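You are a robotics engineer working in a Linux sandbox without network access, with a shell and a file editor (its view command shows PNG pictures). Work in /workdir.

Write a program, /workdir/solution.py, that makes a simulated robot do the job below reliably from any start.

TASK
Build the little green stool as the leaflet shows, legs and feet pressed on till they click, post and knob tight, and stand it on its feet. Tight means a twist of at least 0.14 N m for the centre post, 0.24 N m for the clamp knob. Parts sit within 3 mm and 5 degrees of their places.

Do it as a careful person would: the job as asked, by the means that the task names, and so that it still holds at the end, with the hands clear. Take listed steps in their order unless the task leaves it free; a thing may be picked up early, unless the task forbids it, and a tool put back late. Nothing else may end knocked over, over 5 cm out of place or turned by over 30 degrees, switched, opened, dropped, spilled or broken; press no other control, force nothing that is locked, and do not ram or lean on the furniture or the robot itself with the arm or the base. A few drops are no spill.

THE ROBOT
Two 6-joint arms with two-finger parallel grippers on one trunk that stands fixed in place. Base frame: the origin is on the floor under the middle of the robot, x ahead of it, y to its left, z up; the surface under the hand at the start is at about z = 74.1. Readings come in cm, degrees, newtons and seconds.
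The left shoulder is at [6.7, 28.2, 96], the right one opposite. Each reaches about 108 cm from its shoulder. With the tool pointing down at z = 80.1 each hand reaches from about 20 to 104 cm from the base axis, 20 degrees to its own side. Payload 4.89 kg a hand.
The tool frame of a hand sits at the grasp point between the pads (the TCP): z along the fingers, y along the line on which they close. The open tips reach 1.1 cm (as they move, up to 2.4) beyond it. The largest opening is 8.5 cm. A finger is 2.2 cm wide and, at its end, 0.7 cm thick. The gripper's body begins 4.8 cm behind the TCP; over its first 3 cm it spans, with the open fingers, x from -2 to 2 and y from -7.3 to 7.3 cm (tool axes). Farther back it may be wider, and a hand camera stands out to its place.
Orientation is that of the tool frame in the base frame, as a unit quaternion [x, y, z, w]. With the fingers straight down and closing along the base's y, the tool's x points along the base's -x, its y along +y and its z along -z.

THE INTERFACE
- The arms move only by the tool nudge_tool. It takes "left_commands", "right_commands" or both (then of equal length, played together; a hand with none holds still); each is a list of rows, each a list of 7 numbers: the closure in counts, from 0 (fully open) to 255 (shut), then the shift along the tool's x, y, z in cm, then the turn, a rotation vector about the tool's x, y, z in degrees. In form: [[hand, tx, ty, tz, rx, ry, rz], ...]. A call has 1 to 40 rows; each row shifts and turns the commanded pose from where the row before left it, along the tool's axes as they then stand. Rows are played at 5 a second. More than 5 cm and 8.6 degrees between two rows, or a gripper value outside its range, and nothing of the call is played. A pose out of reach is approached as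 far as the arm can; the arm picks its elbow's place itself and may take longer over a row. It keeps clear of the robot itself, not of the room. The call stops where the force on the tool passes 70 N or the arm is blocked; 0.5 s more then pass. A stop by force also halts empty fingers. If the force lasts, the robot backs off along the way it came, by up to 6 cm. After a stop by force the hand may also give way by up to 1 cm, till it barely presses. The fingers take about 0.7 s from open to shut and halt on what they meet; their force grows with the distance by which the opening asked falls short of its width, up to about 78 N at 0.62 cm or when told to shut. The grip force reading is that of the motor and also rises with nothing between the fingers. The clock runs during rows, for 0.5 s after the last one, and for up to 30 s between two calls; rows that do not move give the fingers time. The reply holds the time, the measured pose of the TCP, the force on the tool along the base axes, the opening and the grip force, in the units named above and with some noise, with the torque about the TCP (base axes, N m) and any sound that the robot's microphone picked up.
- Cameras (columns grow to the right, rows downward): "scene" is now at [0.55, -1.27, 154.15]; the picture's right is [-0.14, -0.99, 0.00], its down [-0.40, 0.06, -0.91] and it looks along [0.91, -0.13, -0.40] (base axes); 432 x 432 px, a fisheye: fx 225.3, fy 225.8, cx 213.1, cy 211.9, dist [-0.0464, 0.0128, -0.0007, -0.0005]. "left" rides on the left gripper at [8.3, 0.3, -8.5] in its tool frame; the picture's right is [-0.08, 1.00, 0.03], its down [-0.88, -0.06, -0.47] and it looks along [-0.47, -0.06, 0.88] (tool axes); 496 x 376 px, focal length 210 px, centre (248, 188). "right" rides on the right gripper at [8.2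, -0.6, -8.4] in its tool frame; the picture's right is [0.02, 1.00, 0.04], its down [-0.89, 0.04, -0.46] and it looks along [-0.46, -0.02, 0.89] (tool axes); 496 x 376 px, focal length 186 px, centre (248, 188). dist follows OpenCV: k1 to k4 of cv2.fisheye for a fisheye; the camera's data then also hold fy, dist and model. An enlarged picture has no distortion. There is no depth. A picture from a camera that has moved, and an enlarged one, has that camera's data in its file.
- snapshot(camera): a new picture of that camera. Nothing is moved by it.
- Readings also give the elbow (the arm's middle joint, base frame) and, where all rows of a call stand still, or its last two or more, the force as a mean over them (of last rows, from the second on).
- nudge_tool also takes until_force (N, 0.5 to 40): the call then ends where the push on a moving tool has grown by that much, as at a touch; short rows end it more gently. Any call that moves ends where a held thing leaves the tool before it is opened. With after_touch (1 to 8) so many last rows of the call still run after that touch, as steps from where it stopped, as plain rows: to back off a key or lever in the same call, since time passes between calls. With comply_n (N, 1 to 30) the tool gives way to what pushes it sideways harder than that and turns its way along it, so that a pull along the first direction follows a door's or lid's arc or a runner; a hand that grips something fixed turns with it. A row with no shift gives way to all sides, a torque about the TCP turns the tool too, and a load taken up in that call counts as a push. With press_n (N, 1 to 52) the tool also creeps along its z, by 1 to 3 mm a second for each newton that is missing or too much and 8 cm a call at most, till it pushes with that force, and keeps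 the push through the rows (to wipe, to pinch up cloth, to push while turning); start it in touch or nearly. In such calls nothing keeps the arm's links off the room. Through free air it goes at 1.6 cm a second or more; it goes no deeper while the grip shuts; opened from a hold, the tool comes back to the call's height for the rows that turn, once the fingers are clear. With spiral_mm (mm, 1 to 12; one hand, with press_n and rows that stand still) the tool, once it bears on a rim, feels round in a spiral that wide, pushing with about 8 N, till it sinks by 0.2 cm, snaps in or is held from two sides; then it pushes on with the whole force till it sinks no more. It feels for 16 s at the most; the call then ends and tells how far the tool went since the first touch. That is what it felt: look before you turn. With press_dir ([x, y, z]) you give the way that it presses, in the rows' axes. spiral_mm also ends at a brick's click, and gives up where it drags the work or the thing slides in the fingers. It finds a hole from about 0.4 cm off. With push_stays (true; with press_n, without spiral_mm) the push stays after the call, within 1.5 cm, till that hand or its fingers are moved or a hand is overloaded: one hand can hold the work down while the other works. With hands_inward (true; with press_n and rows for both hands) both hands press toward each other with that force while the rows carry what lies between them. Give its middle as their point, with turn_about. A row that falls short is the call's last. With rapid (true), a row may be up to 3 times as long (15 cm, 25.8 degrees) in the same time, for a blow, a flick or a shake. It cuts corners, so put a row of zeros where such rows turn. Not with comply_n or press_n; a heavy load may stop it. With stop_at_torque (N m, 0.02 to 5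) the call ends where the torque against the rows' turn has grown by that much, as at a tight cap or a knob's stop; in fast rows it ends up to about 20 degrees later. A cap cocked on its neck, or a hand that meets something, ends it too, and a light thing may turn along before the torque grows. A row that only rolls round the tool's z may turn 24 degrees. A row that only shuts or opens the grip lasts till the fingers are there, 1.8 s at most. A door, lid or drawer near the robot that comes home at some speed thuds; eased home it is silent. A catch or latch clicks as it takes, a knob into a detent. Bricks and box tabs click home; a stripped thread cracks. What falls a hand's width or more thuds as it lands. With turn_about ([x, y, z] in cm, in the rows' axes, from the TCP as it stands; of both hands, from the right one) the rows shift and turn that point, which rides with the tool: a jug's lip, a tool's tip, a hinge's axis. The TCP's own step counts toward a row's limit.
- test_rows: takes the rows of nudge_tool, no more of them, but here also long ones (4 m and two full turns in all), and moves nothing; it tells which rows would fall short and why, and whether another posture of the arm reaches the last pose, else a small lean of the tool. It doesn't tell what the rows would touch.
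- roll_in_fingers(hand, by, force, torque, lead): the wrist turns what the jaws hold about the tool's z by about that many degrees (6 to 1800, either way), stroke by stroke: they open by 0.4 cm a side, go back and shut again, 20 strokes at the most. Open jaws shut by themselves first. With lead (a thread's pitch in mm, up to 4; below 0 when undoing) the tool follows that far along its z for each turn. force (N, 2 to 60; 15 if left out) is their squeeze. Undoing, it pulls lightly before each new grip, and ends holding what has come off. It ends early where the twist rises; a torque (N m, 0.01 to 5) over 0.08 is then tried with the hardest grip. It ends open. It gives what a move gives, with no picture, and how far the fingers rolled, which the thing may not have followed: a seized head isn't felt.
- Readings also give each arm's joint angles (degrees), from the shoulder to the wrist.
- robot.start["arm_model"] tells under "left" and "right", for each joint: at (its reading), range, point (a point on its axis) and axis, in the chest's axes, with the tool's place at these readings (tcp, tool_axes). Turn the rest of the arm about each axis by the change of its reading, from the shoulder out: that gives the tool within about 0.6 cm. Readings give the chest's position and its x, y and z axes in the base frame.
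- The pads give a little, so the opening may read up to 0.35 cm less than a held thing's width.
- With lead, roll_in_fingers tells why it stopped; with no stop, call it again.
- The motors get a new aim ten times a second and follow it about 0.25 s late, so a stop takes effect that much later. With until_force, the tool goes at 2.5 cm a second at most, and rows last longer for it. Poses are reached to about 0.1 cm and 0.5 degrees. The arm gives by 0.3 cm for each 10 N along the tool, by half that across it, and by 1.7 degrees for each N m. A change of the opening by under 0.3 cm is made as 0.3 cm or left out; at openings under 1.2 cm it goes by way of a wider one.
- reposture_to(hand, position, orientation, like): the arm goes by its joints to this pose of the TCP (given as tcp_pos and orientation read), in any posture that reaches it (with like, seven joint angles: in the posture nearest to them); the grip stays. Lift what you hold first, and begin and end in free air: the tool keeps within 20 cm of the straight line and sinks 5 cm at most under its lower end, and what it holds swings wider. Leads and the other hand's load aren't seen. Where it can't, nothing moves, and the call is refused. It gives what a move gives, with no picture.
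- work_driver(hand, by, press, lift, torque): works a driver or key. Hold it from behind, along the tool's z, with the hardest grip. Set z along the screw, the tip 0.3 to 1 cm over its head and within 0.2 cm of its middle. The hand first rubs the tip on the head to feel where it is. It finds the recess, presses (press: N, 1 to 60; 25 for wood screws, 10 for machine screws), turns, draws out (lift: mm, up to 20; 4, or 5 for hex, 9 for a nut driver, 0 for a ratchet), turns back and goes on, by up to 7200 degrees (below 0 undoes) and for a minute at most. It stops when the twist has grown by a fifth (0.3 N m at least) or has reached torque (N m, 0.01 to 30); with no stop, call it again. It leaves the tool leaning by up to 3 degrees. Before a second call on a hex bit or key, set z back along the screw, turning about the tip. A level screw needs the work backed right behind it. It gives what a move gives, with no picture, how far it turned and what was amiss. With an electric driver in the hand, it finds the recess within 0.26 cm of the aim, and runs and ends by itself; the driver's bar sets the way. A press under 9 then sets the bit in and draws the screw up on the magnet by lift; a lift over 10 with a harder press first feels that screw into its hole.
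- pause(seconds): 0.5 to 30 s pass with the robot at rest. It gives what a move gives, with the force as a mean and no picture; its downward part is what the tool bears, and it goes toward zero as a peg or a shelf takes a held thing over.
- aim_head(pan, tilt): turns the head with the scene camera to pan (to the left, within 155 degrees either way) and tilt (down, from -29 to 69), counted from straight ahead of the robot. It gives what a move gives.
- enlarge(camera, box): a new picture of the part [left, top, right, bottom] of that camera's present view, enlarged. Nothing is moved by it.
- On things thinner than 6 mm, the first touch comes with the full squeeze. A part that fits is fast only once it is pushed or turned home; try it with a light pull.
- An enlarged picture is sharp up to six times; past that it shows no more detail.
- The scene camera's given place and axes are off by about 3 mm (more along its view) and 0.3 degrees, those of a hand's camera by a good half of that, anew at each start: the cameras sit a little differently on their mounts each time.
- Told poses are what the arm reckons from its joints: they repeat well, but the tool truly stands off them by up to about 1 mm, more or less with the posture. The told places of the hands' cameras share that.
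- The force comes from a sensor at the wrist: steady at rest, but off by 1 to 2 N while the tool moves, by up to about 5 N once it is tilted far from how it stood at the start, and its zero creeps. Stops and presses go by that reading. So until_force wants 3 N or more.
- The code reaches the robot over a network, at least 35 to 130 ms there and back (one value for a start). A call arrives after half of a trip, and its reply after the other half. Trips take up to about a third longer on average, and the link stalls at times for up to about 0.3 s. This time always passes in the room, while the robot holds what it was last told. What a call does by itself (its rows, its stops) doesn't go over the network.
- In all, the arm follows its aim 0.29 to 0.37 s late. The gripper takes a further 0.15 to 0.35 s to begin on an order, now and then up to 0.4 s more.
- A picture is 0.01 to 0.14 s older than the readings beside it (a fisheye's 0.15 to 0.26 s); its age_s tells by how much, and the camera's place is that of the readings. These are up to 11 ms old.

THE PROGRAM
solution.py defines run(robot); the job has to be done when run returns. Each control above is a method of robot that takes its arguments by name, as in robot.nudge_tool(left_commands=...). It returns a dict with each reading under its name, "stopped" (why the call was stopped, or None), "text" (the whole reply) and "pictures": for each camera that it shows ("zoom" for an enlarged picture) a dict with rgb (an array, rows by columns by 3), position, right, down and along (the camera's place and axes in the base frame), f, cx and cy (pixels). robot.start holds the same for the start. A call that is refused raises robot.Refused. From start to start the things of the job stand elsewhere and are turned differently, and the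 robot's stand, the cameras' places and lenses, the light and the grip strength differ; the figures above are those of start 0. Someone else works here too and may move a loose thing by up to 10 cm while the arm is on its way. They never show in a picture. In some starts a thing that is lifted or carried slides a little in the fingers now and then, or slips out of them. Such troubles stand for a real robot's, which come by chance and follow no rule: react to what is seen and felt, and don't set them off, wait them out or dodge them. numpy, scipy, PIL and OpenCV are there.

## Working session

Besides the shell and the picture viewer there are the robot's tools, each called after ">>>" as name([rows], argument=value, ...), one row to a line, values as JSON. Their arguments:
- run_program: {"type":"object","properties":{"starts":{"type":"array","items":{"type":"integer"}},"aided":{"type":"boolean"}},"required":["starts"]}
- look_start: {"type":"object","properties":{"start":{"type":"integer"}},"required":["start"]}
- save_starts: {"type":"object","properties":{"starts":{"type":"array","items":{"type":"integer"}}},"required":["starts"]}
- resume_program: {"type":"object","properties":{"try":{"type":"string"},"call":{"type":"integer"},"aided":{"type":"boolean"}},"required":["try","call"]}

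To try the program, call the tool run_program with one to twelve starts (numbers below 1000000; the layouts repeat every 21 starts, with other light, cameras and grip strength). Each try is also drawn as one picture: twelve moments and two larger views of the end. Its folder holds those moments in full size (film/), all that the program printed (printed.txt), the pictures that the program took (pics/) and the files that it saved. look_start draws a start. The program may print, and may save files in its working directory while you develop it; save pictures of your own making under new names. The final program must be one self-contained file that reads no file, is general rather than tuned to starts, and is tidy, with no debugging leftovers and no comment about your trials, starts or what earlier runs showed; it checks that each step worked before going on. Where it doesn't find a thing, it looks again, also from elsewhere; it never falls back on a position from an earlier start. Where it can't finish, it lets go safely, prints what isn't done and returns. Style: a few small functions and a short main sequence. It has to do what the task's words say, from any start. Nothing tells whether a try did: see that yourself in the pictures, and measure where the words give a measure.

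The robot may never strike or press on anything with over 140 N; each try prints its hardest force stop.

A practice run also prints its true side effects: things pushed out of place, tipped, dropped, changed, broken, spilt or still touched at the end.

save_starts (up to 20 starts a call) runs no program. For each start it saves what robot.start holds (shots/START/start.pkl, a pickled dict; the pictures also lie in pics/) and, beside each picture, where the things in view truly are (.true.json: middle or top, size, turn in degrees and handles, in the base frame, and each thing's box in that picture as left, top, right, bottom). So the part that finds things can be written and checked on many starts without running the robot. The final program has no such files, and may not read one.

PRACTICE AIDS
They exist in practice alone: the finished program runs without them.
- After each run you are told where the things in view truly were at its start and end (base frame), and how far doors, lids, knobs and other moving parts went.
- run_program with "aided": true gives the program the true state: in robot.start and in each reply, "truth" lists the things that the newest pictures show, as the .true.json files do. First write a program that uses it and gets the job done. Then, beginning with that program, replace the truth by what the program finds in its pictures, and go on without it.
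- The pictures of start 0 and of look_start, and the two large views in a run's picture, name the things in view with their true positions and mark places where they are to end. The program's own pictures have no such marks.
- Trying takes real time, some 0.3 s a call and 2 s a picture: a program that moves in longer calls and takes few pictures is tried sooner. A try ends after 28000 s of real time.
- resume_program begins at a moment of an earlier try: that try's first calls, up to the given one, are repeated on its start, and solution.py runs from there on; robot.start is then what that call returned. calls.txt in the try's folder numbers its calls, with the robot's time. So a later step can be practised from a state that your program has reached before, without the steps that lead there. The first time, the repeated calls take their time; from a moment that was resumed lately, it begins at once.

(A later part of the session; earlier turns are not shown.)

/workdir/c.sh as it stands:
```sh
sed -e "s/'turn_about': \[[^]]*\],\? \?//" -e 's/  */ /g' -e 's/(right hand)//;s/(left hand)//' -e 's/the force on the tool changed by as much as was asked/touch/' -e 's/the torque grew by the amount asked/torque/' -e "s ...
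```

```bash
cd /workdir && grep -n '== mount' runs/019_start0/log.txt | head -20; awk '/== mount knob/,0' runs/019_start0/log.txt | sh c.sh 190 | head -150
```

```text
151:== mount post real 202
220:== mount leg real 352
256:== mount leg real 404
307:== mount leg real 483
360:== mount leg real 565
413:== mount brace real 644
450:== mount knob real 711
549:== mount foot real 1221
581:== mount foot real 1259
613:== mount foot real 1294
645:== mount foot real 1329
677:== mount foot real 1368
709:== mount foot real 1407
== mount knob real 711
== pick knob real 711
GRASP left knob [63.38 10.48 77.65] [ 0. 0.01 -1. ] w5.2 held [ 0. -0. 2.68]
 #319 t554 R13 [47.99, -33.09, 119.9] F[-0.6, 0.3, 0.0] Mz-0.03 op5.45/0 q7=-6
 #320 t557 L11 [63.28, 16.38, 92.8] F[0.1, 0.6, 0.3] Mz0.02 op6.55/0 q7=12
 #322 t559 L8 [63.46, 10.44, 85.16] F[0.1, -0.3, 0.5] Mz0.02 op6.55/0 q7=17
SEEN knob [63.26 10.48 76.01] ax[-0.03 0.01 1. ] q0.95 ERR[-0.14 0.08 0.21] tilt2/0 q2 0.95
GRASP left knob [63.2 10.5 77.78] [ 0.03 -0.01 -1. ] w5.2 held [-0. 0. 2.68]
 #324 t560 L2 [62.9, 10.54, 85.28] F[0.1, 0.3, -0.1] Mz0.02 op5.16/0 q7=17
 #325 t562 L3 [63.13, 10.51, 81.52] F[0.0, 0.0, 0.1] Mz0.04 op5.16/0 q7=17
 #326 t563 L2 [63.12, 10.51, 81.51] F[-0.2, -0.3, 0.2] Mz0.03 op5.16/0 q7=17
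 #327 t566 {until_force: 5} L10 [63.18, 10.52, 77.75] F[0.1, 0.0, 0.3] Mz0.03 op5.16/0 q7=17
 #328 t568 L1 [63.18, 10.52, 77.76] F[0.1, -0.1, 0.6] Mz0.04 op3.36/75 q7=17
 #329 t570 L5 [63.19, 10.51, 81.81] F[0.4, -0.3, -0.4] Mz0.03 op3.36/75 q7=17
LOAD knob [63.36 10.52 79.85] ax[-0.03 0.01 1. ] q0.89 ERR[-0.04 0.02 0.05] tilt2/0 held [-0.09 0.03 2.88] [-0. -0. -1.]
== line_up real 731
 #332 t574 L17 [72.41, -9.42, 89.53] F[-0.3, -0.4, 0.7] Mz0.01 op3.36/75 q7=163
LOAD knob [72.32 -9.39 87.57] ax[ 0. -0. 1.] q0.92 ERR[ 0.02 -0.09 0.07] tilt0/2 held [-0.07 0.04 2.87] [ 0. -0. -1.]
SEAT seat [72.3 -9.21 75.95] ax[0. 0. 1.] q0.61 ERR[ 0. -0.01 0.05] tilt0/0 yaw0.2
 #337 t576 L2 [72.39, -9.21, 88.6] F[-0.1, 0.4, 0.5] Mz0.03 op3.36/75 q7=164
 #338 t577 L2 [72.39, -9.21, 88.6] F[-0.2, 0.3, 0.3] Mz0.04 op3.36/75 q7=164
HOME [72.39 -9.23 86.91]
 #339 t579 {until_force: 4} L9 [72.39, -9.21, 87.73] F[-0.1, -0.2, 0.8] Mz0.03 op3.36/74 q7=164 stopped in row 8 : touch
 #340 t588 {press_n: 10, stop_at_torque: 0.24} L40 [72.48, -9.21, 87.6] F[2.3, -0.6, 10.3] Mz0.04 op3.36/74 q7=-156
 #341 t589 L4 [72.43, -9.18, 87.6] F[2.0, -1.8, 4.1] Mz0.03 op3.36/75 q7=-156
 #342 t591 L4 [72.43, -9.14, 87.71] F[0.2, -0.1, -6.0] Mz0.02 op3.36/74 q7=-156
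 #343 t592 L4 [72.43, -9.16, 87.61] F[2.6, -0.1, 2.6] Mz0.01 op3.36/74 q7=-156
 #344 t594 L4 [72.44, -9.16, 87.61] F[0.9, 0.1, 2.6] Mz0.03 op3.36/74 q7=-156
 #345 t595 L1 [72.45, -9.14, 87.5] F[0.4, 0.2, 0.5] Mz0.02 op4.99/0 q7=-156
 #346 t599 L17 [72.34, -9.2, 87.45] F[-0.1, -0.1, 0.4] Mz0.01 op4.99/0 q7=160
 #347 t600 L2 [72.34, -9.2, 87.45] F[0.0, 0.0, 0.1] Mz0.01 op4.99/0 q7=160
 #348 t603 L1 [72.34, -9.2, 87.46] F[-0.2, -0.4, 0.0] Mz0.02 op3.31/75 q7=160
 #349 t611 {press_n: 10, stop_at_torque: 0.24} L39 [72.43, -9.24, 87.31] F[1.4, 0.6, 8.5] Mz0.02 op3.31/74 q7=-152
 #350 t613 L4 [72.42, -9.23, 87.31] F[1.9, 0.0, 3.7] Mz0.03 op3.31/74 q7=-152
 #351 t614 L1 [72.32, -9.24, 87.08] F[-0.2, -0.1, 0.5] Mz0.02 op4.87/0 q7=-152
 #352 t618 L17 [72.43, -9.21, 87.29] F[0.0, 0.3, 0.1] Mz0.03 op4.87/0 q7=160
 #353 t620 L2 [72.43, -9.21, 87.28] F[0.2, -0.1, -0.2] Mz0.03 op4.87/0 q7=160
 #354 t622 L1 [72.42, -9.21, 87.3] F[0.0, -0.3, 0.0] Mz0.0 op3.36/78 q7=160
 #355 t630 {press_n: 10, stop_at_torque: 0.24} L39 [72.51, -9.23, 87.21] F[1.1, 0.0, 10.8] Mz0.03 op3.36/78 q7=-152
 #356 t632 L4 [72.52, -9.23, 87.21] F[0.2, -0.2, 2.8] Mz0.04 op3.36/78 q7=-152
 #357 t633 L1 [72.4, -9.24, 87.12] F[0.2, -0.1, 0.3] Mz0.02 op5.05/0 q7=-152
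 #358 t638 L17 [72.56, -9.22, 87.19] F[0.1, -0.2, 0.0] Mz0.02 op5.05/0 q7=160
 #359 t639 L2 [72.56, -9.21, 87.18] F[0.3, -0.4, -0.1] Mz0.02 op5.05/0 q7=160
 #360 t640 L1 [72.55, -9.23, 87.21] F[-0.3, -0.9, 0.5] Mz0.01 op3.39/78 q7=160
 #361 t649 {press_n: 10, stop_at_torque: 0.24} L39 [72.66, -9.25, 87.11] F[1.8, -0.2, 8.4] Mz0.05 op3.39/77 q7=-152
 #362 t650 L4 [72.65, -9.25, 87.11] F[2.0, -0.5, 3.7] Mz0.04 op3.39/78 q7=-152
 #363 t652 L1 [72.65, -9.25, 87.11] F[0.1, -0.1, -0.2] Mz0.03 op4.96/0 q7=-152
 #364 t656 L17 [72.65, -9.23, 86.94] F[0.6, -0.3, 0.0] Mz0.02 op4.96/0 q7=160
 #365 t657 L2 [72.64, -9.23, 86.95] F[0.3, -0.2, 0.2] Mz0.02 op4.96/0 q7=160
 #366 t659 L1 [72.64, -9.23, 86.96] F[0.3, -0.1, 0.4] Mz0.03 op3.45/78 q7=160
 #367 t667 {press_n: 10, stop_at_torque: 0.24} L39 [72.64, -9.27, 86.84] F[0.2, 0.9, 10.7] Mz0.04 op3.45/78 q7=-152
 #368 t669 L4 [72.66, -9.26, 86.84] F[0.3, 0.0, 2.6] Mz0.03 op3.45/78 q7=-152
 #369 t670 L1 [72.65, -9.26, 86.69] F[0.2, 0.3, 0.1] Mz0.01 op5.08/0 q7=-152
 #370 t674 L17 [72.67, -9.31, 87.02] F[0.3, 0.1, 0.5] Mz0.01 op5.08/0 q7=160
 #371 t676 L2 [72.67, -9.3, 87.02] F[0.7, 0.2, 0.4] Mz0.02 op5.08/0 q7=160
 #372 t678 L1 [72.67, -9.3, 87.03] F[0.4, 0.2, 0.7] Mz0.02 op3.45/77 q7=160
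 #373 t686 {press_n: 10, stop_at_torque: 0.24} L39 [72.69, -9.26, 86.92] F[-1.1, 0.7, 9.5] Mz0.04 op3.45/78 q7=-152
 #374 t688 L4 [72.69, -9.26, 86.92] F[-0.5, 0.4, 4.7] Mz0.03 op3.45/78 q7=-152
 #375 t690 L1 [72.68, -9.26, 86.92] F[0.3, -0.2, 0.3] Mz0.01 op5.13/0 q7=-152
 #376 t694 L17 [72.69, -9.26, 86.72] F[0.3, -0.1, 0.2] Mz0.01 op5.13/0 q7=160
 #377 t695 L2 [72.68, -9.26, 86.72] F[0.2, -0.4, -0.1] Mz0.02 op5.13/0 q7=160
 #378 t696 L1 [72.68, -9.27, 86.73] F[0.1, -0.3, 0.1] Mz0.01 op3.48/78 q7=160
 #379 t705 {press_n: 10, stop_at_torque: 0.24} L39 [72.72, -9.27, 86.65] F[-1.9, 1.1, 11.6] Mz0.03 op3.48/77 q7=-152
 #380 t706 L4 [72.72, -9.27, 86.65] F[-0.2, 0.0, 3.0] Mz0.03 op3.48/78 q7=-152
 #381 t708 L1 [72.7, -9.26, 86.53] F[0.5, -0.2, 0.6] Mz0.02 op5.13/0 q7=-152
 #382 t712 L17 [72.69, -9.29, 86.85] F[-0.1, -0.2, 0.5] Mz0.01 op5.13/0 q7=160
 #383 t713 L2 [72.69, -9.3, 86.87] F[-0.2, 0.1, 0.4] Mz0.02 op5.13/0 q7=160
 #384 t714 L1 [72.69, -9.3, 86.88] F[-0.5, -0.3, 0.9] Mz0.02 op3.48/77 q7=160
 #385 t723 {press_n: 10, stop_at_torque: 0.24} L40 [72.73, -9.33, 86.77] F[-1.5, 0.7, 9.3] Mz0.03 op3.48/78 q7=-160
 #386 t725 L4 [72.73, -9.33, 86.77] F[-0.7, -0.2, 4.3] Mz0.04 op3.48/78 q7=-160
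 #387 t726 L1 [72.73, -9.33, 86.77] F[0.1, 0.0, -0.1] Mz0.01 op5.13/0 q7=-160
 #388 t730 L17 [72.72, -9.31, 86.57] F[0.2, -0.2, -0.2] Mz0.02 op5.13/0 q7=160
 #389 t732 L2 [72.72, -9.31, 86.57] F[0.1, -0.4, 0.0] Mz0.01 op5.13/0 q7=160
 #390 t733 L1 [72.72, -9.31, 86.58] F[0.2, -0.5, 0.0] Mz0.01 op3.45/78 q7=160
 #391 t736 {press_n: 10, stop_at_torque: 0.24} L40 [72.77, -9.34, 86.56] F[0.2, -0.9, 0.0] Mz-0.18 op3.45/77 q7=114 stopped in row 7 : torque
 #392 t738 {press_n: 10, } L7 [72.87, -9.34, 86.53] F[-2.1, 0.3, 11.5] Mz0.23 op3.45/78 q7=112
 #393 t740 {press_n: 18, } L7 [72.85, -9.33, 86.51] F[-3.2, 2.1, 18.2] Mz0.3 op3.45/78 q7=111
 #394 t742 {press_n: 30, } L7 [72.89, -9.36, 86.48] F[-3.6, 3.0, 32.3] Mz0.36 op3.45/78 q7=109
 #395 t743 L4 [72.84, -9.33, 86.48] F[-1.2, 0.6, 4.7] Mz0.15 op3.45/78 q7=108
 #396 t745 L1 [72.84, -9.3, 86.2] F[-0.3, -0.1, 0.3] Mz0.03 op5.13/0 q7=108
 #397 t746 L5 [72.82, -9.37, 86.58] F[-0.1, 0.3, -0.1] Mz0.01 op5.13/0 q7=160
 #398 t748 L2 [72.83, -9.37, 86.59] F[-0.2, 0.1, 0.1] Mz0.02 op5.13/0 q7=160
 #399 t750 L1 [72.84, -9.36, 86.6] F[0.3, 0.9, 0.0] Mz-0.06 op3.39/75 q7=160
 #400 t751 {press_n: 10, stop_at_torque: 0.24} L39 [72.85, -9.38, 86.6] F[0.2, 0.0, 1.2] Mz-0.2 op3.39/75 q7=158 stopped in row 2 : torque
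 #401 t753 {press_n: 10, } L7 [72.9, -9.41, 86.63] F[-1.4, 0.6, 10.0] Mz0.38 op3.39/75 q7=157
 #402 t755 {press_n: 18, } L7 [72.98, -9.45, 86.64] F[-1.4, -0.8, 18.9] Mz0.35 op3.39/75 q7=156
 #403 t757 {press_n: 30, } L7 [72.98, -9.45, 86.63] F[-3.3, 0.8, 30.0] Mz0.63 op3.39/75 q7=154
 #404 t759 L4 [72.91, -9.36, 86.62] F[1.4, 0.3, 6.0] Mz0.21 op3.39/75 q7=153
 #405 t761 L1 [72.91, -9.33, 86.62] F[0.1, -0.2, 0.3] Mz0.02 op4.96/0 q7=153
 #406 t762 L4 [72.9, -9.34, 86.62] F[-0.4, -0.2, 0.0] Mz0.02 op4.96/0 q7=153
 #407 t764 L4 [72.85, -9.36, 91.19] F[0.1, -0.1, -0.2] Mz0.0 op4.96/0 q7=152
== mount foot real 1221
== pick foot real 1221
GRASP right foot [ 61.62 -45.06 77.67] [ 0.05 -0.05 -1. ] w5.2 held [-0. 0. 2.63]
 #408 t768 L19 [47.88, 32.83, 120.05] F[0.0, -0.2, -0.1] Mz0.0 op4.96/0 q7=-6
 #409 t771 R9 [60.99, -38.38, 92.99] F[-1.2, -0.7, 0.4] Mz0.01 op6.55/0 q7=-10
 #411 t774 R8 [61.25, -44.68, 85.17] F[-0.8, -0.2, 0.9] Mz0.01 op6.55/0 q7=-16
SEEN foot [ 61.68 -45.05 76.27] ax[-0.03 0.01 1. ] q0.98 ERR[-0.12 -0.05 0.27] tilt2/0 q2 0.98
GRASP right foot [ 61.64 -45.04 77.78] [ 0.03 -0.01 -1. ] w5.2 held [-0. 0. 2.63]
 #413 t775 R2 [61.47, -44.89, 85.29] F[-1.3, -0.8, 0.4] Mz-0.01 op5.16/0 q7=-17
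 #414 t776 R3 [61.52, -45.01, 81.48] F[-0.8, -0.4, 1.0] Mz0.0 op5.16/0 q7=-17
 #415 t777 R2 [61.53, -45.01, 81.49] F[-0.9, -0.2, 1.2] Mz0.0 op5.16/0 q7=-17
 #416 t780 {until_force: 5} R10 [61.6, -45.04, 77.77] F[-0.7, -0.4, 0.8] Mz0.01 op5.16/0 q7=-17
 #417 t782 R1 [61.59, -45.03, 77.84] F[-1.2, -0.1, 2.6] Mz0.01 op2.09/78 q7=-17
PRINT Mishap: the right hand missed the foot.
== recover real 1241
 #418 t783 L1 [47.94, 32.84, 120.07] F[0.5, -0.2, 0.1] Mz0.01 op6.55/0 q7=-6
 #419 t784 R1 [61.6, -45.04, 77.72] F[-1.2, -0.5, 1.0] Mz-0.01 op3.77/0 q7=-17
 #420 t786 R5 [61.47, -45.04, 83.73] F[-1.0, -0.5, 0.2] Mz-0.03 op3.77/0 q7=-17
 #421 t789 R12 [48.04, -33.05, 120.04] F[-0.9, -0.5, -0.1] Mz-0.01 op3.77/0 q7=-6
 #424 t793 L14 [78.72, 11.84, 108.21] F[0.1, 1.4, 0.2] Mz0.0 op8.53/0 q7=-69 R14 [82.02, -37.15, 107.84] F[-2.0, -0.7, 1.5] Mz0.12 op8.53/0 q7=-89
SURVEY table 74.16 scale 1.014 
 seat [72.76 -9.31 75.95] ax[0. 0. 1.] q0.76 ERR[-0.14 -0.01 0.05] tilt0/0 yaw-0.1 
 foot [ 61.69 -45.16 76.15] ax[-0.05 0.05 1. ] q0.89 ERR[-0.11 -0.06 0.15] tilt4/0 
 foot [ 69.55 -35.33 76.24] ax[ 0.09 -0.02 1. ] q0.86 ERR[-0.05 -0.13 0.24] tilt5/0 
 foot [ 74.16 -36.03 76.26] ax[ 0.1 -0.04 0.99] q0.76 ERR[-0.04 -0.13 0.26] tilt6/0 
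 foot [ 66.11 -30. 76.23] ax[-0.11 0.06 0.99] q0.71 ERR[-0.19 -0. 0.23] tilt7/0
== mount foot real 1259
== pick foot real 1259
GRASP right foot [ 61.61 -45.09 77.66] [ 0.05 -0.05 -1. ] w5.2 held [-0. 0. 2.63]
 #427 t799 L13 [47.99, 33.03, 120.0] F[0.3, -0.8, 0.0] Mz0.01 op8.53/0 q7=-6
 #428 t802 R13 [58.94, -50.13, 94.08] F[-1.3, -0.1, 0.7] Mz0.01 op6.53/0 q7=-2
 #430 t804 R5 [61.25, -44.69, 85.18] F[-1.3, -1.0, 0.7] Mz0.04 op6.53/0 q7=4
SEEN foot [ 61.7 -45.05 76.18] ax[-0.01 0. 1. ] q0.97 ERR[-0.1 0.05 0.18] tilt1/0 q2 0.99
GRASP right foot [ 61.68 -45.04 77.69] [ 0.01 -0. -1. ] w5.2 held [0. 0. 2.63]
 #432 t805 R2 [61.58, -45.06, 85.21] F[-1.5, -0.5, 0.4] Mz-0.01 op5.13/0 q7=3
 #433 t806 R3 [61.7, -44.93, 81.34] F[-0.9, -0.8, 0.9] Mz0.01 op5.13/0 q7=3
 #434 t808 R2 [61.69, -44.93, 81.35] F[-1.0, -0.7, 0.9] Mz0.0 op5.13/0 q7=3
 #435 t810 {until_force: 5} R10 [61.67, -45.07, 77.63] F[-1.1, -0.8, 0.8] Mz0.0 op5.13/0 q7=3
 #436 t812 R1 [61.64, -45.03, 77.7] F[-0.8, -0.7, 3.2] Mz0.0 op2.03/78 q7=3
PRINT Mishap: the right hand missed the foot.
== recover real 1277
 #437 t813 L1 [48.01, 33.02, 120.0] F[0.6, -0.5, 0.1] Mz0.02 op8.53/0 q7=-6
 #438 t814 R1 [61.65, -45.05, 77.61] F[-1.0, -0.7, 1.3] Mz0.01 op3.68/0 q7=3
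 #439 t816 R5 [61.57, -45.05, 83.62] F[-0.7, -0.5, 0.1] Mz-0.01 op3.68/0 q7=3
 #440 t819 R13 [48.17, -32.99, 120.1] F[-0.6, -0.6, 0.6] Mz-0.01 op3.68/0 q7=-6
 #443 t823 L12 [69.91, 20.56, 111.91] F[-0.3, 1.6, 0.0] Mz-0.02 op8.53/0 q7=-74 R12 [69.99, -47.25, 111.81] F[-1.9, -0.7, 1.0] Mz0.12 op8.53/0 q7=-99
SURVEY table 74.16 scale 1.014 
 seat [72.79 -9.31 75.95] ax[0. 0. 1.] q0.72 ERR[-0.11 -0.01 0.05] tilt0/0 yaw-0.3 
 foot [ 61.67 -45.2 76.19] ax[-0.01 0.01 1. ] q0.90 ERR[-0.13 -0.1 0.19] tilt1/0 
 foot [ 69.55 -35.35 76.24] ax[ 0.03 -0.08 1. ] q0.88 ERR[-0.05 -0.15 0.24] tilt5/0 
 foot [ 66.21 -30.04 76.13] ax[-0.08 0.04 1. ] q0.85 ERR[-0.09 -0.04 0.13] tilt5/0 
 foot [ 74.11 -36.05 76.24] ax[ 0.04 -0.09 1. ] q0.72 ERR[-0.09 -0.15 0.24] tilt6/0
== mount foot real 1294
== pick foot real 1294
GRASP right foot [ 61.65 -45.18 77.7 ] [ 0.01 -0.01 -1. ] w5.2 held [-0. -0. 2.63]
 #446 t828 L12 [47.99, 32.92, 120.0] F[0.2, -0.6, -0.1] Mz0.02 op8.53/0 q7=-6
 #447 t832 R12 [59.36, -50.59, 91.71] F[-0.9, -0.9, 0.9] Mz0.0 op6.53/0 q7=-3
 #449 t833 R5 [61.57, -45.06, 85.16] F[-1.0, -0.5, 0.7] Mz0.0 op6.53/0 q7=3
SEEN foot [ 61.68 -45.08 76.21] ax[-0.01 -0. 1. ] q0.98 ERR[-0.12 0.02 0.21] tilt1/0 q2 0.99
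```

```bash
cd /workdir && awk '/== line_up/,0' runs/019_start14/log.txt | sh c.sh 190 | head -40; ls runs/019_start0 | head -30; sed -n 1,3p runs/019_start0/calls.txt | cut -c1-200
```

```text
== line_up real 169
 #79 t141 L15 [48.0, 33.12, 119.84] F[0.2, -0.2, 0.0] Mz0.0 op4.08/0 q7=-7
 #80 t146 R18 [72.19, 7.97, 85.4] F[0.0, 1.4, 0.0] Mz0.02 op2.52/31 q7=-153
LOAD post [72.16 7.98 82.43] ax[ 0.01 -0. 1. ] q0.59 ERR[-0.03 -0.02 -0.15] tilt0/2 held [ 0.15 -0.01 6.38] [-0.02 0. -1. ]
SEAT seat [72.03 7.83 76.31] ax[ 0. -0. 1.] q0.76 ERR[ 0.03 -0.07 0.11] tilt0/0 yaw0.2
 #85 t147 R2 [72.06, 7.84, 84.78] F[-0.7, 1.0, 0.1] Mz0.02 op2.52/31 q7=-153
 #86 t148 R2 [72.06, 7.85, 84.78] F[-0.4, 0.8, -0.1] Mz0.02 op2.52/31 q7=-153
HOME [72.03 7.82 82.76]
 #87 t151 {until_force: 5} R10 [72.05, 7.8, 82.87] F[-0.2, 1.3, 1.4] Mz0.03 op2.47/31 q7=-153 stopped in row 10 : touch
 #88 t160 {press_n: 10, stop_at_torque: 0.14} R39 [72.07, 7.78, 82.76] F[-2.3, 0.3, 9.9] Mz0.04 op2.47/31 q7=160
 #89 t161 R4 [72.07, 7.78, 82.77] F[-0.4, 1.2, 3.0] Mz0.05 op2.47/30 q7=160
 #90 t163 R4 [72.07, 7.78, 83.07] F[-0.5, 0.7, 0.0] Mz0.0 op2.47/30 q7=160
 #91 t165 R4 [72.05, 7.78, 82.75] F[-0.5, 1.2, 2.1] Mz0.01 op2.47/31 q7=160
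 #92 t166 R4 [72.05, 7.78, 82.75] F[-0.1, 0.9, 2.3] Mz0.01 op2.47/31 q7=160
 #93 t167 R2 [72.06, 7.78, 84.16] F[-0.3, 0.6, -0.4] Mz0.01 op2.47/30 q7=160
== line_up real 213
 #94 t172 R18 [71.97, 7.87, 85.45] F[0.2, 0.9, -0.1] Mz0.01 op2.47/31 q7=-152
LOAD post [72.04 7.88 82.47] ax[-0.02 0. 1. ] q0.63 ERR[ 0.02 -0.01 -0.11] tilt1/0 held [ 0.24 -0.03 6.38] [-0.03 0. -1. ]
PRINT Mishap: the seat is no longer where it was seen.
== recover real 222
 #99 t174 L1 [48.01, 33.12, 119.82] F[-0.4, -0.1, 0.0] Mz-0.01 op5.64/0 q7=-7
== set_down real 224
 #100 t176 R8 [65.92, -7.99, 84.17] F[-5.8, 3.0, 16.5] Mz-0.11 op2.52/31 q7=-161
 #101 t177 R2 [65.95, -8.01, 84.17] F[-5.3, 2.8, 16.5] Mz-0.08 op2.52/30 q7=-162
 #102 t178 {until_force: 4} R21 [65.99, -8.05, 84.17] F[-1.8, 1.8, 3.3] Mz-0.01 op2.52/31 q7=-162 stopped in row 3 : touch
 #103 t180 R1 [66.01, -8.06, 84.11] F[-0.3, 1.1, -0.1] Mz0.03 op4.15/0 q7=-162
 #104 t181 R4 [66.21, -8.05, 89.16] F[-0.2, 1.1, -0.5] Mz0.0 op4.15/0 q7=-162
 #105 t186 R19 [47.93, -33.02, 119.89] F[-0.1, 1.0, 0.8] Mz0.0 op4.15/0 q7=-6
 #108 t189 L11 [69.99, 43.33, 112.01] F[0.9, 1.3, 1.5] Mz0.07 op8.52/0 q7=-95 R11 [70.0, -24.66, 112.16] F[0.9, 1.3, -0.4] Mz-0.03 op8.47/0 q7=-77
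SURVEY table 74.55 scale 0.973 
 seat [67.61 -8.45 76.38] ax[0. 0. 1.] q0.33 ERR[ 0.81 -0.15 -1.32] tilt0/19 yaw-3.6 
 brace [ 86.73 -23.42 76.39] ax[0.01 0.03 1. ] q0.89 ERR[ 0.03 -0.02 0.19] tilt2/2 yaw0.2 
 leg [98.19 41.99 75.96] ax[-0.69 -0.72 0.01] q0.88 ERR[ 0.29 -0.01 0.06] tilt89/90 
 leg [91.94 54.17 76.04] ax[-0.46 0.89 -0.01] q0.79 ERR[ 0.24 -0.03 0.14] tilt90/90 
 leg [75.16 28.1 76.31] ax[-0.38 0.92 0.05] q0.85 ERR[ 0.16 -0. 0.11] tilt87/87 
 leg [83.43 51.56 82.12] ax[-0.02 -0.02 1. ] q0.82 ERR[0.43 0.16 0.02] tilt2/0 
 foot [ 73.76 -20.84 76.33] ax[-0.01 -0.05 1. ] q0.95 ERR[-0.04 -0.14 0.03] tilt3/0 
 foot [ 74.31 -28.64 76.27] ax[-0.05 -0. 1. ] q0.94 ERR[ 0.01 -0.14 -0.03] tilt3/0 
 foot [67.44 30.35 76.27] ax[0.05 0.06 1. ] q0.84 ERR[0.14 0.05 0.07] tilt4/0
== mount post real 253
calls.txt
film
film.png
log.txt
pics
printed.txt
solution.py
v0029_survey.jpg
v0041_survey.jpg
v0065_survey.jpg
v0075_survey.jpg
v0080_seen.jpg
v0096_seen.jpg
v0104_load.jpg
v0109_load.jpg
v0116_load.jpg
v0120_load.jpg
v0122_seat.jpg
v0152_seen.jpg
v0160_load.jpg
v0163_load.jpg
v0165_seat.jpg
v0177_seen.jpg
v0185_load.jpg
v0190_load.jpg
v0197_load.jpg
v0201_load.jpg
v0203_seat.jpg
v0216_seen.jpg
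v0224_load.jpg
1 1.3 s aim_head
2 1.3 s snapshot
3 1.4 s snapshot
```

```bash
cd /workdir && for s in 0 1 5 14; do echo "--- $s"; awk '/== pick seat/,/== mount post/' runs/019_start$s/log.txt | sh c.sh 150 | head -24; done
```

```text
--- 0
== pick seat real 165
GRASP right seat [ 75.38 -20.33 78.92] [ 0. 0. -1.] w5.8 held [-7.46 7.46 4.75]
 #76 t145 L13 [47.94, 32.87, 119.93] F[0.0, -0.4, 0.1] Mz0.0 op8.53/0 q7=-6
 #77 t148 R11 [75.02, -26.28, 92.97] F[-0.3, -0.5, 0.3] Mz0.0 op6.47/0 q7=5
 #79 t150 R5 [75.43, -20.31, 86.32] F[-0.5, -0.5, 0.4] Mz-0.01 op6.47/0 q7=10
SEEN seat [ 83.33 -13.27 76.01] ax[0. 0. 1.] q0.81 ERR[0.03 0.03 0.11] tilt0/0 yaw-0.2 q2 0.87
GRASP right seat [ 75.43 -20.27 78.91] [ 0. 0. -1.] w5.8 held [-7.46 7.46 4.75]
 #81 t152 R2 [75.44, -20.29, 86.43] F[-0.3, -0.3, -0.1] Mz0.0 op5.89/0 q7=10
 #82 t153 R3 [75.33, -20.28, 82.66] F[-0.2, -0.3, 0.3] Mz0.01 op5.89/0 q7=10
 #83 t154 R2 [75.33, -20.28, 82.67] F[-0.3, -0.3, 0.6] Mz0.01 op5.89/0 q7=10
 #84 t157 {until_force: 5} R10 [75.44, -20.3, 78.83] F[-0.2, 0.0, 0.8] Mz0.02 op5.89/0 q7=10
 #85 t159 R1 [75.43, -20.27, 78.82] F[-0.1, -0.3, 0.5] Mz0.01 op4.09/76 q7=10
 #86 t161 R5 [75.49, -20.33, 82.83] F[-0.3, -0.1, -3.1] Mz-0.02 op4.09/76 q7=10
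== set_down real 187
 #87 t163 R7 [64.54, -16.47, 81.27] F[-0.4, 0.1, -2.3] Mz0.01 op4.09/76 q7=12
 #88 t164 R2 [64.54, -16.47, 81.26] F[-0.3, 0.1, -2.5] Mz0.01 op4.09/76 q7=12
 #89 t168 {until_force: 7} R17 [64.58, -16.53, 78.83] F[-0.1, 0.0, -0.8] Mz0.04 op4.09/76 q7=11 stopped in row 17 : touch
 #90 t170 R1 [64.62, -16.51, 78.78] F[-0.4, -0.3, 0.5] Mz0.0 op5.71/0 q7=11
 #91 t171 R4 [64.57, -16.52, 83.8] F[-0.4, -0.1, -0.3] Mz-0.01 op5.71/0 q7=11
== mount post real 202
--- 1
== pick seat real 88
GRASP right seat [ 77.96 -16.41 79.01] [ 0. 0. -1.] w5.8 held [-7.38 7.38 4.72]
 #39 t74 L13 [47.9, 33.03, 120.02] F[1.0, 0.0, 0.4] Mz0.01 op8.51/0 q7=-6
 #40 t77 R10 [75.76, -10.83, 93.04] F[0.3, 0.2, 0.2] Mz0.01 op6.53/0 q7=-7
 #42 t79 R5 [78.03, -16.42, 86.51] F[-0.1, 0.8, -0.3] Mz0.01 op6.53/0 q7=-11
SEEN seat [82.2 -6.94 76.1 ] ax[0. 0. 1.] q0.90 ERR[ 0. -0.04 0.1 ] tilt0/0 yaw-0.4 q2 0.89
GRASP right seat [ 77.86 -16.43 78.99] [ 0. 0. -1.] w5.8 held [-7.38 7.38 4.72]
 #44 t81 R2 [77.82, -16.39, 86.53] F[0.3, 0.6, 0.0] Mz0.0 op5.92/0 q7=-11
 #45 t82 R3 [77.8, -16.46, 82.63] F[0.0, 0.5, 0.4] Mz0.01 op5.92/0 q7=-11
 #46 t84 R2 [77.8, -16.46, 82.63] F[0.1, 0.2, 0.6] Mz0.01 op5.92/0 q7=-11
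 #47 t86 {until_force: 5} R10 [77.86, -16.44, 79.04] F[0.0, 0.0, 0.6] Mz0.01 op5.92/0 q7=-11
 #48 t89 R1 [77.85, -16.44, 79.04] F[0.0, 0.0, 0.5] Mz0.0 op4.03/91 q7=-11
 #49 t91 R5 [77.93, -16.48, 83.0] F[0.1, 0.4, -2.6] Mz-0.01 op4.03/91 q7=-11
== set_down real 112
 #50 t93 R7 [68.05, -16.56, 81.51] F[-0.2, 0.4, -1.7] Mz0.01 op4.03/90 q7=0
 #51 t94 R2 [68.05, -16.55, 81.51] F[0.1, 0.3, -1.4] Mz0.01 op4.03/91 q7=0
 #52 t98 {until_force: 7} R17 [68.06, -16.53, 79.07] F[-0.1, 0.3, -1.3] Mz0.03 op4.03/91 q7=1 stopped in row 17 : touch
 #53 t100 R1 [68.06, -16.54, 79.09] F[0.0, 0.2, 0.4] Mz0.01 op5.68/1 q7=1
 #54 t101 R4 [68.06, -16.56, 84.01] F[0.2, 0.3, -0.3] Mz-0.01 op5.63/0 q7=1
== mount post real 126
--- 5
== pick seat real 89
GRASP left seat [75.49 8.14 78.65] [ 0. 0. -1.] w5.8 held [-7.26 -7.26 4.67]
 #39 t72 R13 [48.05, -32.99, 120.12] F[0.4, 0.7, 0.4] Mz0.01 op8.53/0 q7=-6
 #40 t75 L11 [75.02, 14.2, 92.64] F[-0.3, 0.5, 0.4] Mz0.0 op6.51/0 q7=15
 #42 t76 L5 [75.5, 8.07, 86.15] F[-0.7, 0.3, 0.0] Mz-0.02 op6.51/0 q7=20
SEEN seat [83.24 1.32 75.75] ax[0. 0. 1.] q0.84 ERR[0.04 0.02 0.25] tilt0/0 yaw0.4 q2 0.90
GRASP left seat [75.53 8.11 78.61] [ 0. 0. -1.] w5.8 held [-7.26 -7.26 4.67]
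 #44 t78 L2 [75.49, 8.09, 86.16] F[-0.6, 0.2, -0.4] Mz-0.02 op5.84/0 q7=19
 #45 t79 L3 [75.53, 8.18, 82.28] F[-0.3, 0.5, 0.2] Mz0.01 op5.84/0 q7=20
 #46 t80 L2 [75.54, 8.18, 82.29] F[-0.3, 0.1, -0.1] Mz0.01 op5.84/0 q7=20
 #47 t83 {until_force: 5} L10 [75.57, 8.13, 78.56] F[-0.6, 0.1, -0.7] Mz0.0 op5.84/0 q7=20
 #48 t85 L1 [75.58, 8.12, 78.58] F[-0.2, 0.0, -0.6] Mz0.02 op3.97/72 q7=19
 #49 t87 L5 [75.57, 8.11, 82.55] F[-0.3, 0.2, -3.2] Mz-0.03 op3.97/70 q7=19
== set_down real 111
 #50 t89 L7 [65.78, 6.28, 81.15] F[-0.3, 0.3, -3.2] Mz-0.01 op3.97/71 q7=20
 #51 t90 L2 [65.79, 6.28, 81.16] F[-0.4, 0.5, -2.9] Mz0.0 op3.97/71 q7=20
 #52 t94 {until_force: 7} L17 [65.88, 6.3, 78.58] F[-0.5, 0.0, -1.8] Mz-0.01 op3.97/71 q7=20 stopped in row 16 : touch
 #53 t96 L1 [65.87, 6.31, 78.6] F[-0.5, 0.0, -0.6] Mz-0.01 op5.61/0 q7=20
 #54 t97 L4 [65.79, 6.31, 83.56] F[0.0, 0.2, -0.5] Mz-0.02 op5.61/0 q7=20
== mount post real 125
--- 14
== pick seat real 89
GRASP left seat [77.98 6.13 79.18] [ 0. 0. -1.] w5.8 held [-7.16 7.16 4.62]
 #39 t76 R13 [47.99, -33.06, 120.06] F[0.1, 1.1, 0.3] Mz0.01 op8.52/0 q7=-6
 #40 t79 L12 [75.35, 0.73, 93.63] F[0.4, -0.1, 0.1] Mz-0.01 op6.53/0 q7=-6
 #42 t81 L5 [77.92, 6.19, 86.68] F[-0.2, 0.0, -0.1] Mz0.0 op6.53/0 q7=-10
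SEEN seat [87.68 9.26 76.31] ax[0. 0. 1.] q0.83 ERR[ 0.18 -0.04 0.11] tilt0/0 yaw-0.4 q2 0.85
GRASP left seat [78.07 6.07 79.16] [ 0. 0. -1.] w5.8 held [-7.16 7.16 4.62]
 #44 t83 L2 [78.1, 6.07, 86.66] F[-0.5, -0.2, 0.4] Mz0.0 op5.83/0 q7=-10
 #45 t84 L3 [78.06, 6.07, 82.87] F[0.0, -0.1, 0.0] Mz0.0 op5.83/0 q7=-10
 #46 t85 L2 [78.05, 6.07, 82.88] F[0.2, -0.1, 0.0] Mz0.01 op5.83/0 q7=-10
 #47 t88 {until_force: 5} L10 [78.05, 6.06, 79.17] F[0.3, 0.1, -0.1] Mz0.01 op5.83/0 q7=-10
 #48 t90 L1 [78.05, 6.06, 79.19] F[-0.2, -0.1, 0.6] Mz-0.01 op3.91/31 q7=-10
 #49 t92 L5 [78.02, 6.0, 83.13] F[-0.2, 0.1, -0.9] Mz0.01 op3.91/31 q7=-10
== set_down real 111
 #50 t94 L9 [66.19, -0.29, 81.68] F[-0.3, 0.1, -0.9] Mz0.01 op3.91/30 q7=35
 #51 t96 L2 [66.2, -0.3, 81.68] F[-0.1, -0.2, -1.1] Mz0.02 op3.91/31 q7=35
 #52 t100 {until_force: 7} L17 [66.27, -0.37, 79.18] F[-0.1, 0.3, 0.9] Mz0.03 op3.91/31 q7=35 stopped in row 17 : touch
 #53 t101 L1 [66.26, -0.36, 79.18] F[0.1, -0.2, 0.0] Mz0.01 op5.57/0 q7=34
 #54 t103 L4 [66.23, -0.33, 84.17] F[0.3, -0.2, -0.6] Mz0.01 op5.57/0 q7=34
== mount post real 126
```

```bash
cd /workdir && for s in 0 1; do echo "--- $s"; awk '/== mount post/,/== mount leg/' runs/019_start$s/log.txt | awk '/HOME/,0' | sh c.sh 150 | head -40; done; ls runs/019_start14/film runs/019_start14/*.jpg
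```

```text
--- 0
HOME [71.9 -9.1 82.47]
 #125 t222 {until_force: 5} R10 [71.96, -9.11, 82.62] F[-1.3, -0.1, 0.9] Mz-0.01 op2.55/78 q7=-154 stopped in row 10 : touch
 #126 t231 {press_n: 10, stop_at_torque: 0.14} R39 [72.06, -9.27, 82.5] F[0.2, -0.6, 10.1] Mz0.01 op2.55/78 q7=158
 #127 t232 R4 [71.98, -9.26, 82.5] F[1.0, -0.3, 3.1] Mz-0.02 op2.55/78 q7=158
 #128 t234 R4 [71.95, -9.27, 82.83] F[-0.5, 0.0, -3.4] Mz-0.01 op2.55/78 q7=158
 #129 t235 R4 [71.96, -9.26, 82.5] F[0.0, 0.0, 2.0] Mz0.01 op2.55/78 q7=158
 #130 t237 R4 [71.96, -9.26, 82.5] F[-0.1, 0.2, 0.4] Mz0.0 op2.55/78 q7=158
 #131 t238 R1 [71.96, -9.26, 82.5] F[-0.4, 0.1, 0.2] Mz0.0 op4.12/0 q7=158
 #132 t242 R17 [72.11, -9.13, 82.79] F[-0.5, 0.0, -0.1] Mz-0.01 op4.12/0 q7=-160
 #133 t244 R2 [72.11, -9.13, 82.79] F[-0.6, 0.1, 0.1] Mz-0.01 op4.12/0 q7=-160
 #134 t245 R1 [72.11, -9.13, 82.81] F[-0.4, 0.5, 0.7] Mz0.0 op2.61/78 q7=-160
 #135 t254 {press_n: 10, stop_at_torque: 0.14} R39 [72.16, -9.04, 82.7] F[0.8, 2.3, 9.3] Mz0.01 op2.61/77 q7=152
 #136 t255 R4 [72.1, -9.11, 82.72] F[0.3, 1.3, 2.4] Mz-0.01 op2.61/78 q7=152
 #137 t256 R1 [72.09, -9.13, 82.55] F[-0.9, 0.2, 0.1] Mz0.01 op4.21/0 q7=152
 #138 t260 R17 [72.08, -9.11, 82.8] F[-0.9, 0.2, -0.4] Mz0.0 op4.21/0 q7=-160
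 #139 t262 R2 [72.08, -9.11, 82.8] F[-0.9, 0.0, -0.5] Mz0.0 op4.21/0 q7=-160
 #140 t264 R1 [72.08, -9.11, 82.81] F[-0.4, 0.2, -0.2] Mz0.0 op2.55/78 q7=-160
 #141 t272 {press_n: 10, stop_at_torque: 0.14} R40 [72.19, -9.06, 82.71] F[-0.7, -0.1, 1.1] Mz-0.11 op2.55/78 q7=110 stopped in row 35 : torque
 #142 t274 {press_n: 10, } R7 [72.2, -9.05, 82.7] F[-2.7, -1.1, 8.4] Mz0.11 op2.55/78 q7=112
 #143 t276 {press_n: 18, } R7 [72.25, -9.03, 82.72] F[-3.9, -1.6, 16.7] Mz0.35 op2.55/77 q7=113
 #144 t277 R4 [72.26, -9.02, 82.72] F[-0.8, -0.2, 2.7] Mz0.17 op2.55/77 q7=114
 #145 t279 R1 [72.26, -9.01, 82.56] F[-0.7, 0.2, -0.1] Mz-0.01 op4.12/0 q7=114
 #146 t280 R4 [72.26, -9.01, 82.57] F[-1.1, 0.0, -0.1] Mz-0.02 op4.12/0 q7=114
 #147 t282 R4 [72.21, -9.03, 87.6] F[-0.8, -0.1, -1.1] Mz-0.03 op4.12/0 q7=114
== mount leg real 352
--- 1
HOME [73.79 -8. 82.71]
 #89 t153 {until_force: 5} R9 [73.74, -8.07, 83.73] F[-0.1, 0.4, 1.4] Mz0.01 op2.56/95 q7=-165 stopped in row 7 : touch
 #90 t158 {press_n: 12, spiral_mm: 6} R8 [73.94, -8.0, 83.01] F[-1.0, 0.0, 1.5] Mz0.01 op2.56/94 q7=-164 the right tool went since the first touch: [0
 #91 t167 {press_n: 10, stop_at_torque: 0.14} R40 [74.25, -8.11, 82.89] F[2.1, -0.1, 10.2] Mz0.02 op2.56/95 q7=156
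 #92 t169 R4 [74.05, -8.17, 82.91] F[0.8, 1.7, 2.7] Mz0.0 op2.56/95 q7=156
 #93 t170 R4 [74.02, -8.21, 83.2] F[-0.2, 0.8, -2.5] Mz-0.01 op2.56/94 q7=156
 #94 t172 R4 [74.02, -8.18, 82.9] F[0.0, 1.1, 3.1] Mz0.01 op2.56/94 q7=156
 #95 t174 R4 [74.02, -8.18, 82.9] F[0.0, 1.1, 2.9] Mz0.01 op2.56/94 q7=156
 #96 t175 R1 [74.01, -8.11, 82.81] F[0.0, 0.8, 0.4] Mz0.0 op4.16/0 q7=156
 #97 t179 R17 [74.26, -8.05, 83.07] F[0.2, 0.9, 0.0] Mz0.0 op4.16/0 q7=-160
 #98 t181 R2 [74.26, -8.06, 83.07] F[0.2, 0.8, 0.3] Mz0.0 op4.19/0 q7=-160
 #99 t182 R1 [74.26, -8.06, 83.09] F[0.0, 0.7, 0.8] Mz0.0 op2.56/95 q7=-160
 #100 t191 {press_n: 10, stop_at_torque: 0.14} R40 [74.36, -7.99, 82.98] F[1.2, 2.4, 11.8] Mz0.03 op2.56/94 q7=160
 #101 t193 R4 [74.3, -8.0, 83.01] F[1.1, 0.5, 3.1] Mz0.01 op2.56/95 q7=160
 #102 t194 R1 [74.21, -8.0, 82.89] F[-0.5, 1.0, 0.5] Mz0.01 op4.16/0 q7=160
 #103 t199 R17 [74.29, -8.05, 82.97] F[-0.2, 0.5, -0.1] Mz0.0 op4.16/0 q7=-160
 #104 t200 R2 [74.29, -8.05, 82.98] F[-0.3, 0.9, 0.0] Mz0.0 op4.16/0 q7=-160
 #105 t202 R1 [74.29, -8.04, 82.99] F[-0.3, 1.0, 0.9] Mz0.0 op2.56/94 q7=-160
 #106 t211 {press_n: 10, stop_at_torque: 0.14} R40 [74.42, -8.12, 82.89] F[1.2, 0.4, 9.7] Mz0.02 op2.56/95 q7=160
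 #107 t212 R4 [74.34, -8.13, 82.85] F[1.1, 0.8, 2.5] Mz0.01 op2.56/95 q7=160
 #108 t214 R1 [74.26, -8.12, 82.78] F[-0.2, 1.0, -0.1] Mz0.0 op4.16/0 q7=160
 #109 t218 R17 [74.36, -8.11, 82.79] F[-0.2, 0.4, 0.0] Mz0.0 op4.16/0 q7=-160
 #110 t219 R2 [74.36, -8.11, 82.79] F[-0.2, 0.6, 0.0] Mz-0.01 op4.16/0 q7=-160
 #111 t221 R1 [74.36, -8.1, 82.8] F[-0.4, 0.9, 0.4] Mz0.01 op2.56/95 q7=-160
 #112 t230 {press_n: 10, stop_at_torque: 0.14} R39 [74.38, -8.08, 82.71] F[-0.1, 0.4, 1.1] Mz-0.13 op2.56/94 q7=141 stopped in row 39 : torque
 #113 t232 {press_n: 10, } R7 [74.38, -8.08, 82.71] F[-2.6, -0.9, 10.5] Mz0.14 op2.56/95 q7=142
 #114 t234 {press_n: 18, } R7 [74.39, -8.07, 82.71] F[-4.1, -1.4, 18.0] Mz0.39 op2.56/95 q7=144
 #115 t236 R4 [74.4, -8.06, 82.71] F[-0.8, 0.3, 2.4] Mz0.19 op2.56/95 q7=144
 #116 t237 R1 [74.4, -8.06, 82.62] F[-0.1, 0.7, 0.1] Mz0.01 op4.19/0 q7=145
 #117 t239 R4 [74.4, -8.06, 82.62] F[-0.3, 0.6, 0.2] Mz0.02 op4.19/1 q7=145
 #118 t240 R4 [74.36, -8.05, 87.63] F[-0.2, 0.6, -0.4] Mz-0.01 op4.19/0 q7=145
== mount leg real 312
runs/019_start14/v0028_survey.jpg
runs/019_start14/v0038_survey.jpg
runs/019_start14/v0043_seen.jpg
runs/019_start14/v0058_seen.jpg
runs/019_start14/v0066_load.jpg
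runs/019_start14/v0071_load.jpg
runs/019_start14/v0078_load.jpg
runs/019_start14/v0082_load.jpg
runs/019_start14/v0084_seat.jpg
runs/019_start14/v0096_load.jpg
runs/019_start14/v0110_survey.jpg
runs/019_start14/v0116_survey.jpg
runs/019_start14/v0130_survey.jpg
runs/019_start14/v0144_survey.jpg
runs/019_start14/v0150_survey.jpg
runs/019_start14/v0164_survey.jpg
runs/019_start14/v0178_survey.jpg
runs/019_start14/v0184_survey.jpg

runs/019_start14/film:
00_0s.png
01_16s.png
02_37s.png
03_76s.png
04_94s.png
05_113s.png
06_134s.png
07_160s.png
08_198s.png
09_253s.png
10_309s.png
11_349s.png
```

```bash
cd /workdir && awk '/== mount post/,0' runs/019_start5/log.txt | sh c.sh 170 | head -60; cat runs/019_start5/printed.txt | tail -20
```

```text
== mount post real 125
== pick post real 125
GRASP left post [72.78 28.61 77.47] [-0. -0.02 -1. ] w4.3 held [1.17 0. 1.24]
 #55 t102 L11 [66.93, 29.27, 91.5] F[-0.4, 0.4, -0.6] Mz0.0 op6.51/0 q7=84
 #57 t104 L4 [72.8, 28.8, 84.91] F[-0.1, 0.1, -0.7] Mz0.0 op6.51/0 q7=85
SEEN post [72.67 31.09 75.8 ] ax[ 0.04 0.99 -0.12] q0.57 ERR[-0.08 0.12 -0.11] tilt97/90 q2 0.55
GRASP left post [72.1 30.58 77.11] [-0.01 -0.12 -0.99] w4.3 held [ 2.76 -0. 1.23]
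 #59 t106 L3 [72.14, 31.45, 84.61] F[0.3, 0.1, 0.0] Mz-0.03 op4.41/0 q7=83
 #60 t107 L3 [72.14, 31.03, 80.79] F[-0.3, -0.2, -0.8] Mz0.01 op4.41/0 q7=82
 #61 t108 L2 [72.14, 31.04, 80.8] F[-0.2, -0.1, -0.6] Mz0.0 op4.41/0 q7=82
 #62 t111 {until_force: 5} L10 [72.13, 30.67, 77.94] F[-0.9, 0.0, 0.7] Mz-0.01 op4.41/0 q7=83 stopped in row 10 : touch
 #63 t112 {until_force: 12} L3 [72.13, 30.69, 77.94] F[-0.3, 0.0, 0.7] Mz-0.02 op4.41/0 q7=83 stopped in row 3 : touch
 #64 t114 L4 [72.12, 30.69, 77.95] F[-0.1, -0.3, 0.4] Mz-0.02 op4.41/0 q7=83
 #65 t116 L1 [72.03, 30.7, 78.12] F[-2.5, 0.3, 5.9] Mz0.0 op2.52/73 q7=83
 #66 t118 L5 [72.08, 30.69, 81.91] F[-0.7, 0.2, -1.3] Mz0.0 op2.52/73 q7=83
LOAD post [72.04 30.88 79.88] ax[ 0.04 1. -0.08] q0.74 ERR[-0.12 -0.18 0.3 ] tilt95/90 held [3.02 0.05 2.11] [-1. -0. -0.04]
== hand_over real 153
 #69 t122 L17 [75.92, 1.95, 84.5] F[-0.7, -0.4, -0.2] Mz0.1 op2.52/72 q7=-79
 #70 t125 R13 [75.94, -8.13, 92.1] F[-0.2, 1.8, -0.9] Mz0.03 op4.41/0 q7=4
LOAD post [75.98 0.05 83.17] ax[-0. -0.63 0.78] q0.53 ERR[0.08 0.06 0. ] tilt39/39 held [2.96 0.06 2.69] [-0.99 -0. -0.12]
 #74 t127 R3 [75.96, -5.39, 89.95] F[-0.2, 0.5, -1.4] Mz0.04 op4.41/0 q7=9
 #75 t130 {until_force: 8} R12 [76.01, -1.98, 85.6] F[-0.1, 1.4, -1.2] Mz0.03 op4.41/0 q7=12
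 #76 t132 R1 [76.01, -1.96, 85.63] F[0.0, 1.9, -0.3] Mz0.12 op2.52/72 q7=12
 #77 t134 L1 [75.94, 1.91, 84.46] F[-0.3, -0.5, -0.4] Mz0.06 op4.16/0 q7=-79
 #78 t135 L5 [75.95, 6.12, 88.81] F[-0.1, -0.2, -0.7] Mz0.01 op4.16/0 q7=-84
LOAD post [75.98 0.04 83.11] ax[-0.01 -0.63 0.78] q0.51 ERR[0.07 0.06 0.05] tilt39/39 held [0.02 0.02 6.65] [ 0.01 -0. -1. ]
== line_up real 178
 #81 t139 L16 [47.9, 32.99, 119.89] F[-0.3, -0.3, -0.7] Mz-0.01 op4.16/0 q7=-6
 #82 t141 R18 [76.03, -1.93, 86.7] F[0.2, 1.8, -1.8] Mz0.06 op0.0/59 q7=-97 stopped in row 7 : the held thing left the tool
PRINT Mishap: the right hand did not get to its place.
== recover real 186
 #83 t143 L1 [47.91, 32.98, 119.9] F[-0.4, -0.3, -0.7] Mz-0.02 op5.75/0 q7=-6
 #84 t144 R1 [76.02, -1.93, 86.69] F[0.3, 1.6, -1.6] Mz0.06 op1.6/0 q7=-97
 #85 t146 R4 [75.99, -5.71, 91.33] F[-0.1, 1.5, -1.7] Mz0.01 op1.6/0 q7=-101
 #86 t150 R17 [47.99, -33.01, 120.06] F[-0.1, 0.4, 0.5] Mz0.01 op1.6/0 q7=-6
 #89 t153 L11 [70.02, 35.4, 112.0] F[0.0, 0.6, -0.6] Mz0.01 op8.53/0 q7=-87 R11 [70.01, -32.58, 112.0] F[-0.4, 0.3, 0.9] Mz-0.01 op8.53/0 q7=-84
SURVEY table 73.98 scale 0.987 
 seat [73.14 -0.73 75.79] ax[ 0. -0. 1.] q0.78 ERR[0.04 0.07 0.29] tilt0/0 yaw0.1 
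 brace [ 85.91 -33.48 75.83] ax[0.01 0.03 1. ] q0.86 ERR[0.11 0.12 0.23] tilt2/2 yaw-0.2 
 leg [68.5 27.08 76.52] ax[-0.32 0.95 0. ] q0.94 ERR[ 0.1 -0.02 0.52] tilt90/90 
 leg [76.9 51.86 75.64] ax[-1. -0.08 -0.01] q0.94 ERR[ 0.2 -0.04 0.34] tilt90/90 
 leg [93.51 44.39 75.88] ax[-0.73 0.69 0.02] q0.89 ERR[-0.09 -0.21 0.58] tilt89/90 
 leg [102.4 32.81 75.9 ] ax[-0.41 0.91 0.01] q0.92 ERR[-0.3 -0.09 0.6 ] tilt89/90 
 knob [ 71.03 -27.82 75.62] ax[ 0.05 -0. 1. ] q0.90 ERR[0.03 0.18 0.12] tilt3/0 
 foot [ 70.1 -20.49 75.87] ax[ 0.02 -0.04 1. ] q0.91 ERR[0.1 0.11 0.27] tilt3/0 
 foot [ 71.55 -40.26 75.77] ax[-0.06 -0.02 1. ] q0.88 ERR[0.05 0.14 0.17] tilt4/0 
 foot [ 73.11 -33.27 75.81] ax[-0.07 -0.07 1. ] q0.91 ERR[0.01 0.13 0.21] tilt6/0 
 foot [73.78 17.96 76.08] ax[0.02 0.16 0.99] q0.79 ERR[0.08 0.06 0.48] tilt9/0
== mount post real 202
== pick post real 202
 #92 t161 L11 [48.02, 32.99, 120.0] F[-0.7, 0.1, -0.4] Mz-0.03 op8.53/0 q7=-6 R11 [48.01, -33.11, 119.98] F[0.2, -0.2, -0.3] Mz0.01 op8.53/0 q7=-6
 #95 t164 L13 [80.69, 20.09, 112.08] F[-0.4, 0.5, -0.1] Mz-0.02 op8.53/0 q7=-75 R13 [79.81, -17.92, 111.97] F[-0.7, 0.6, 0.7] Mz0.0 op8.53/0 q7=-73
SURVEY table 73.98 scale 0.987 
 seat [73.13 -0.75 75.79] ax[ 0. -0. 1.] q0.80 ERR[0.03 0.05 0.29] tilt0/0 yaw-0.1 
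 brace [ 85.8 -33.47 75.94] ax[0.02 0.03 1. ] q0.82 ERR[0. 0.13 0.34] tilt2/2 yaw-0.3 
 leg [68.56 27.09 76.46] ax[-0.33 0.95 0. ] q0.96 ERR[ 0.16 -0.01 0.46] tilt90/90 
 leg [93.56 44.48 75.8 ] ax[-0.72 0.69 0.01] q0.92 ERR[-0.04 -0.12 0.5 ] tilt90/90 
 leg [76.79 51.76 75.8 ] ax[-1. -0.08 -0. ] q0.94 ERR[ 0.09 -0.14 0.5 ] tilt90/90 
 leg [102.59 32.85 75.78] ax[-0.4 0.92 -0.01] q0.93 ERR[-0.11 -0.05 0.48] tilt90/90 
 post [111.24 17.92 75.36] ax[ 0.99 0.12 -0.03] q0.27 ERR[45.77 20.64 -0.17] tilt92/89 
Mishap: the right hand did not get to its place.
Mishap: there is no way to take a post.
Mishap: there is no way to take a post.
Mishap: there is no way to take a post.
Mishap: there is no way to take a post.
Mishap: there is no way to take a post.
Not done.
```

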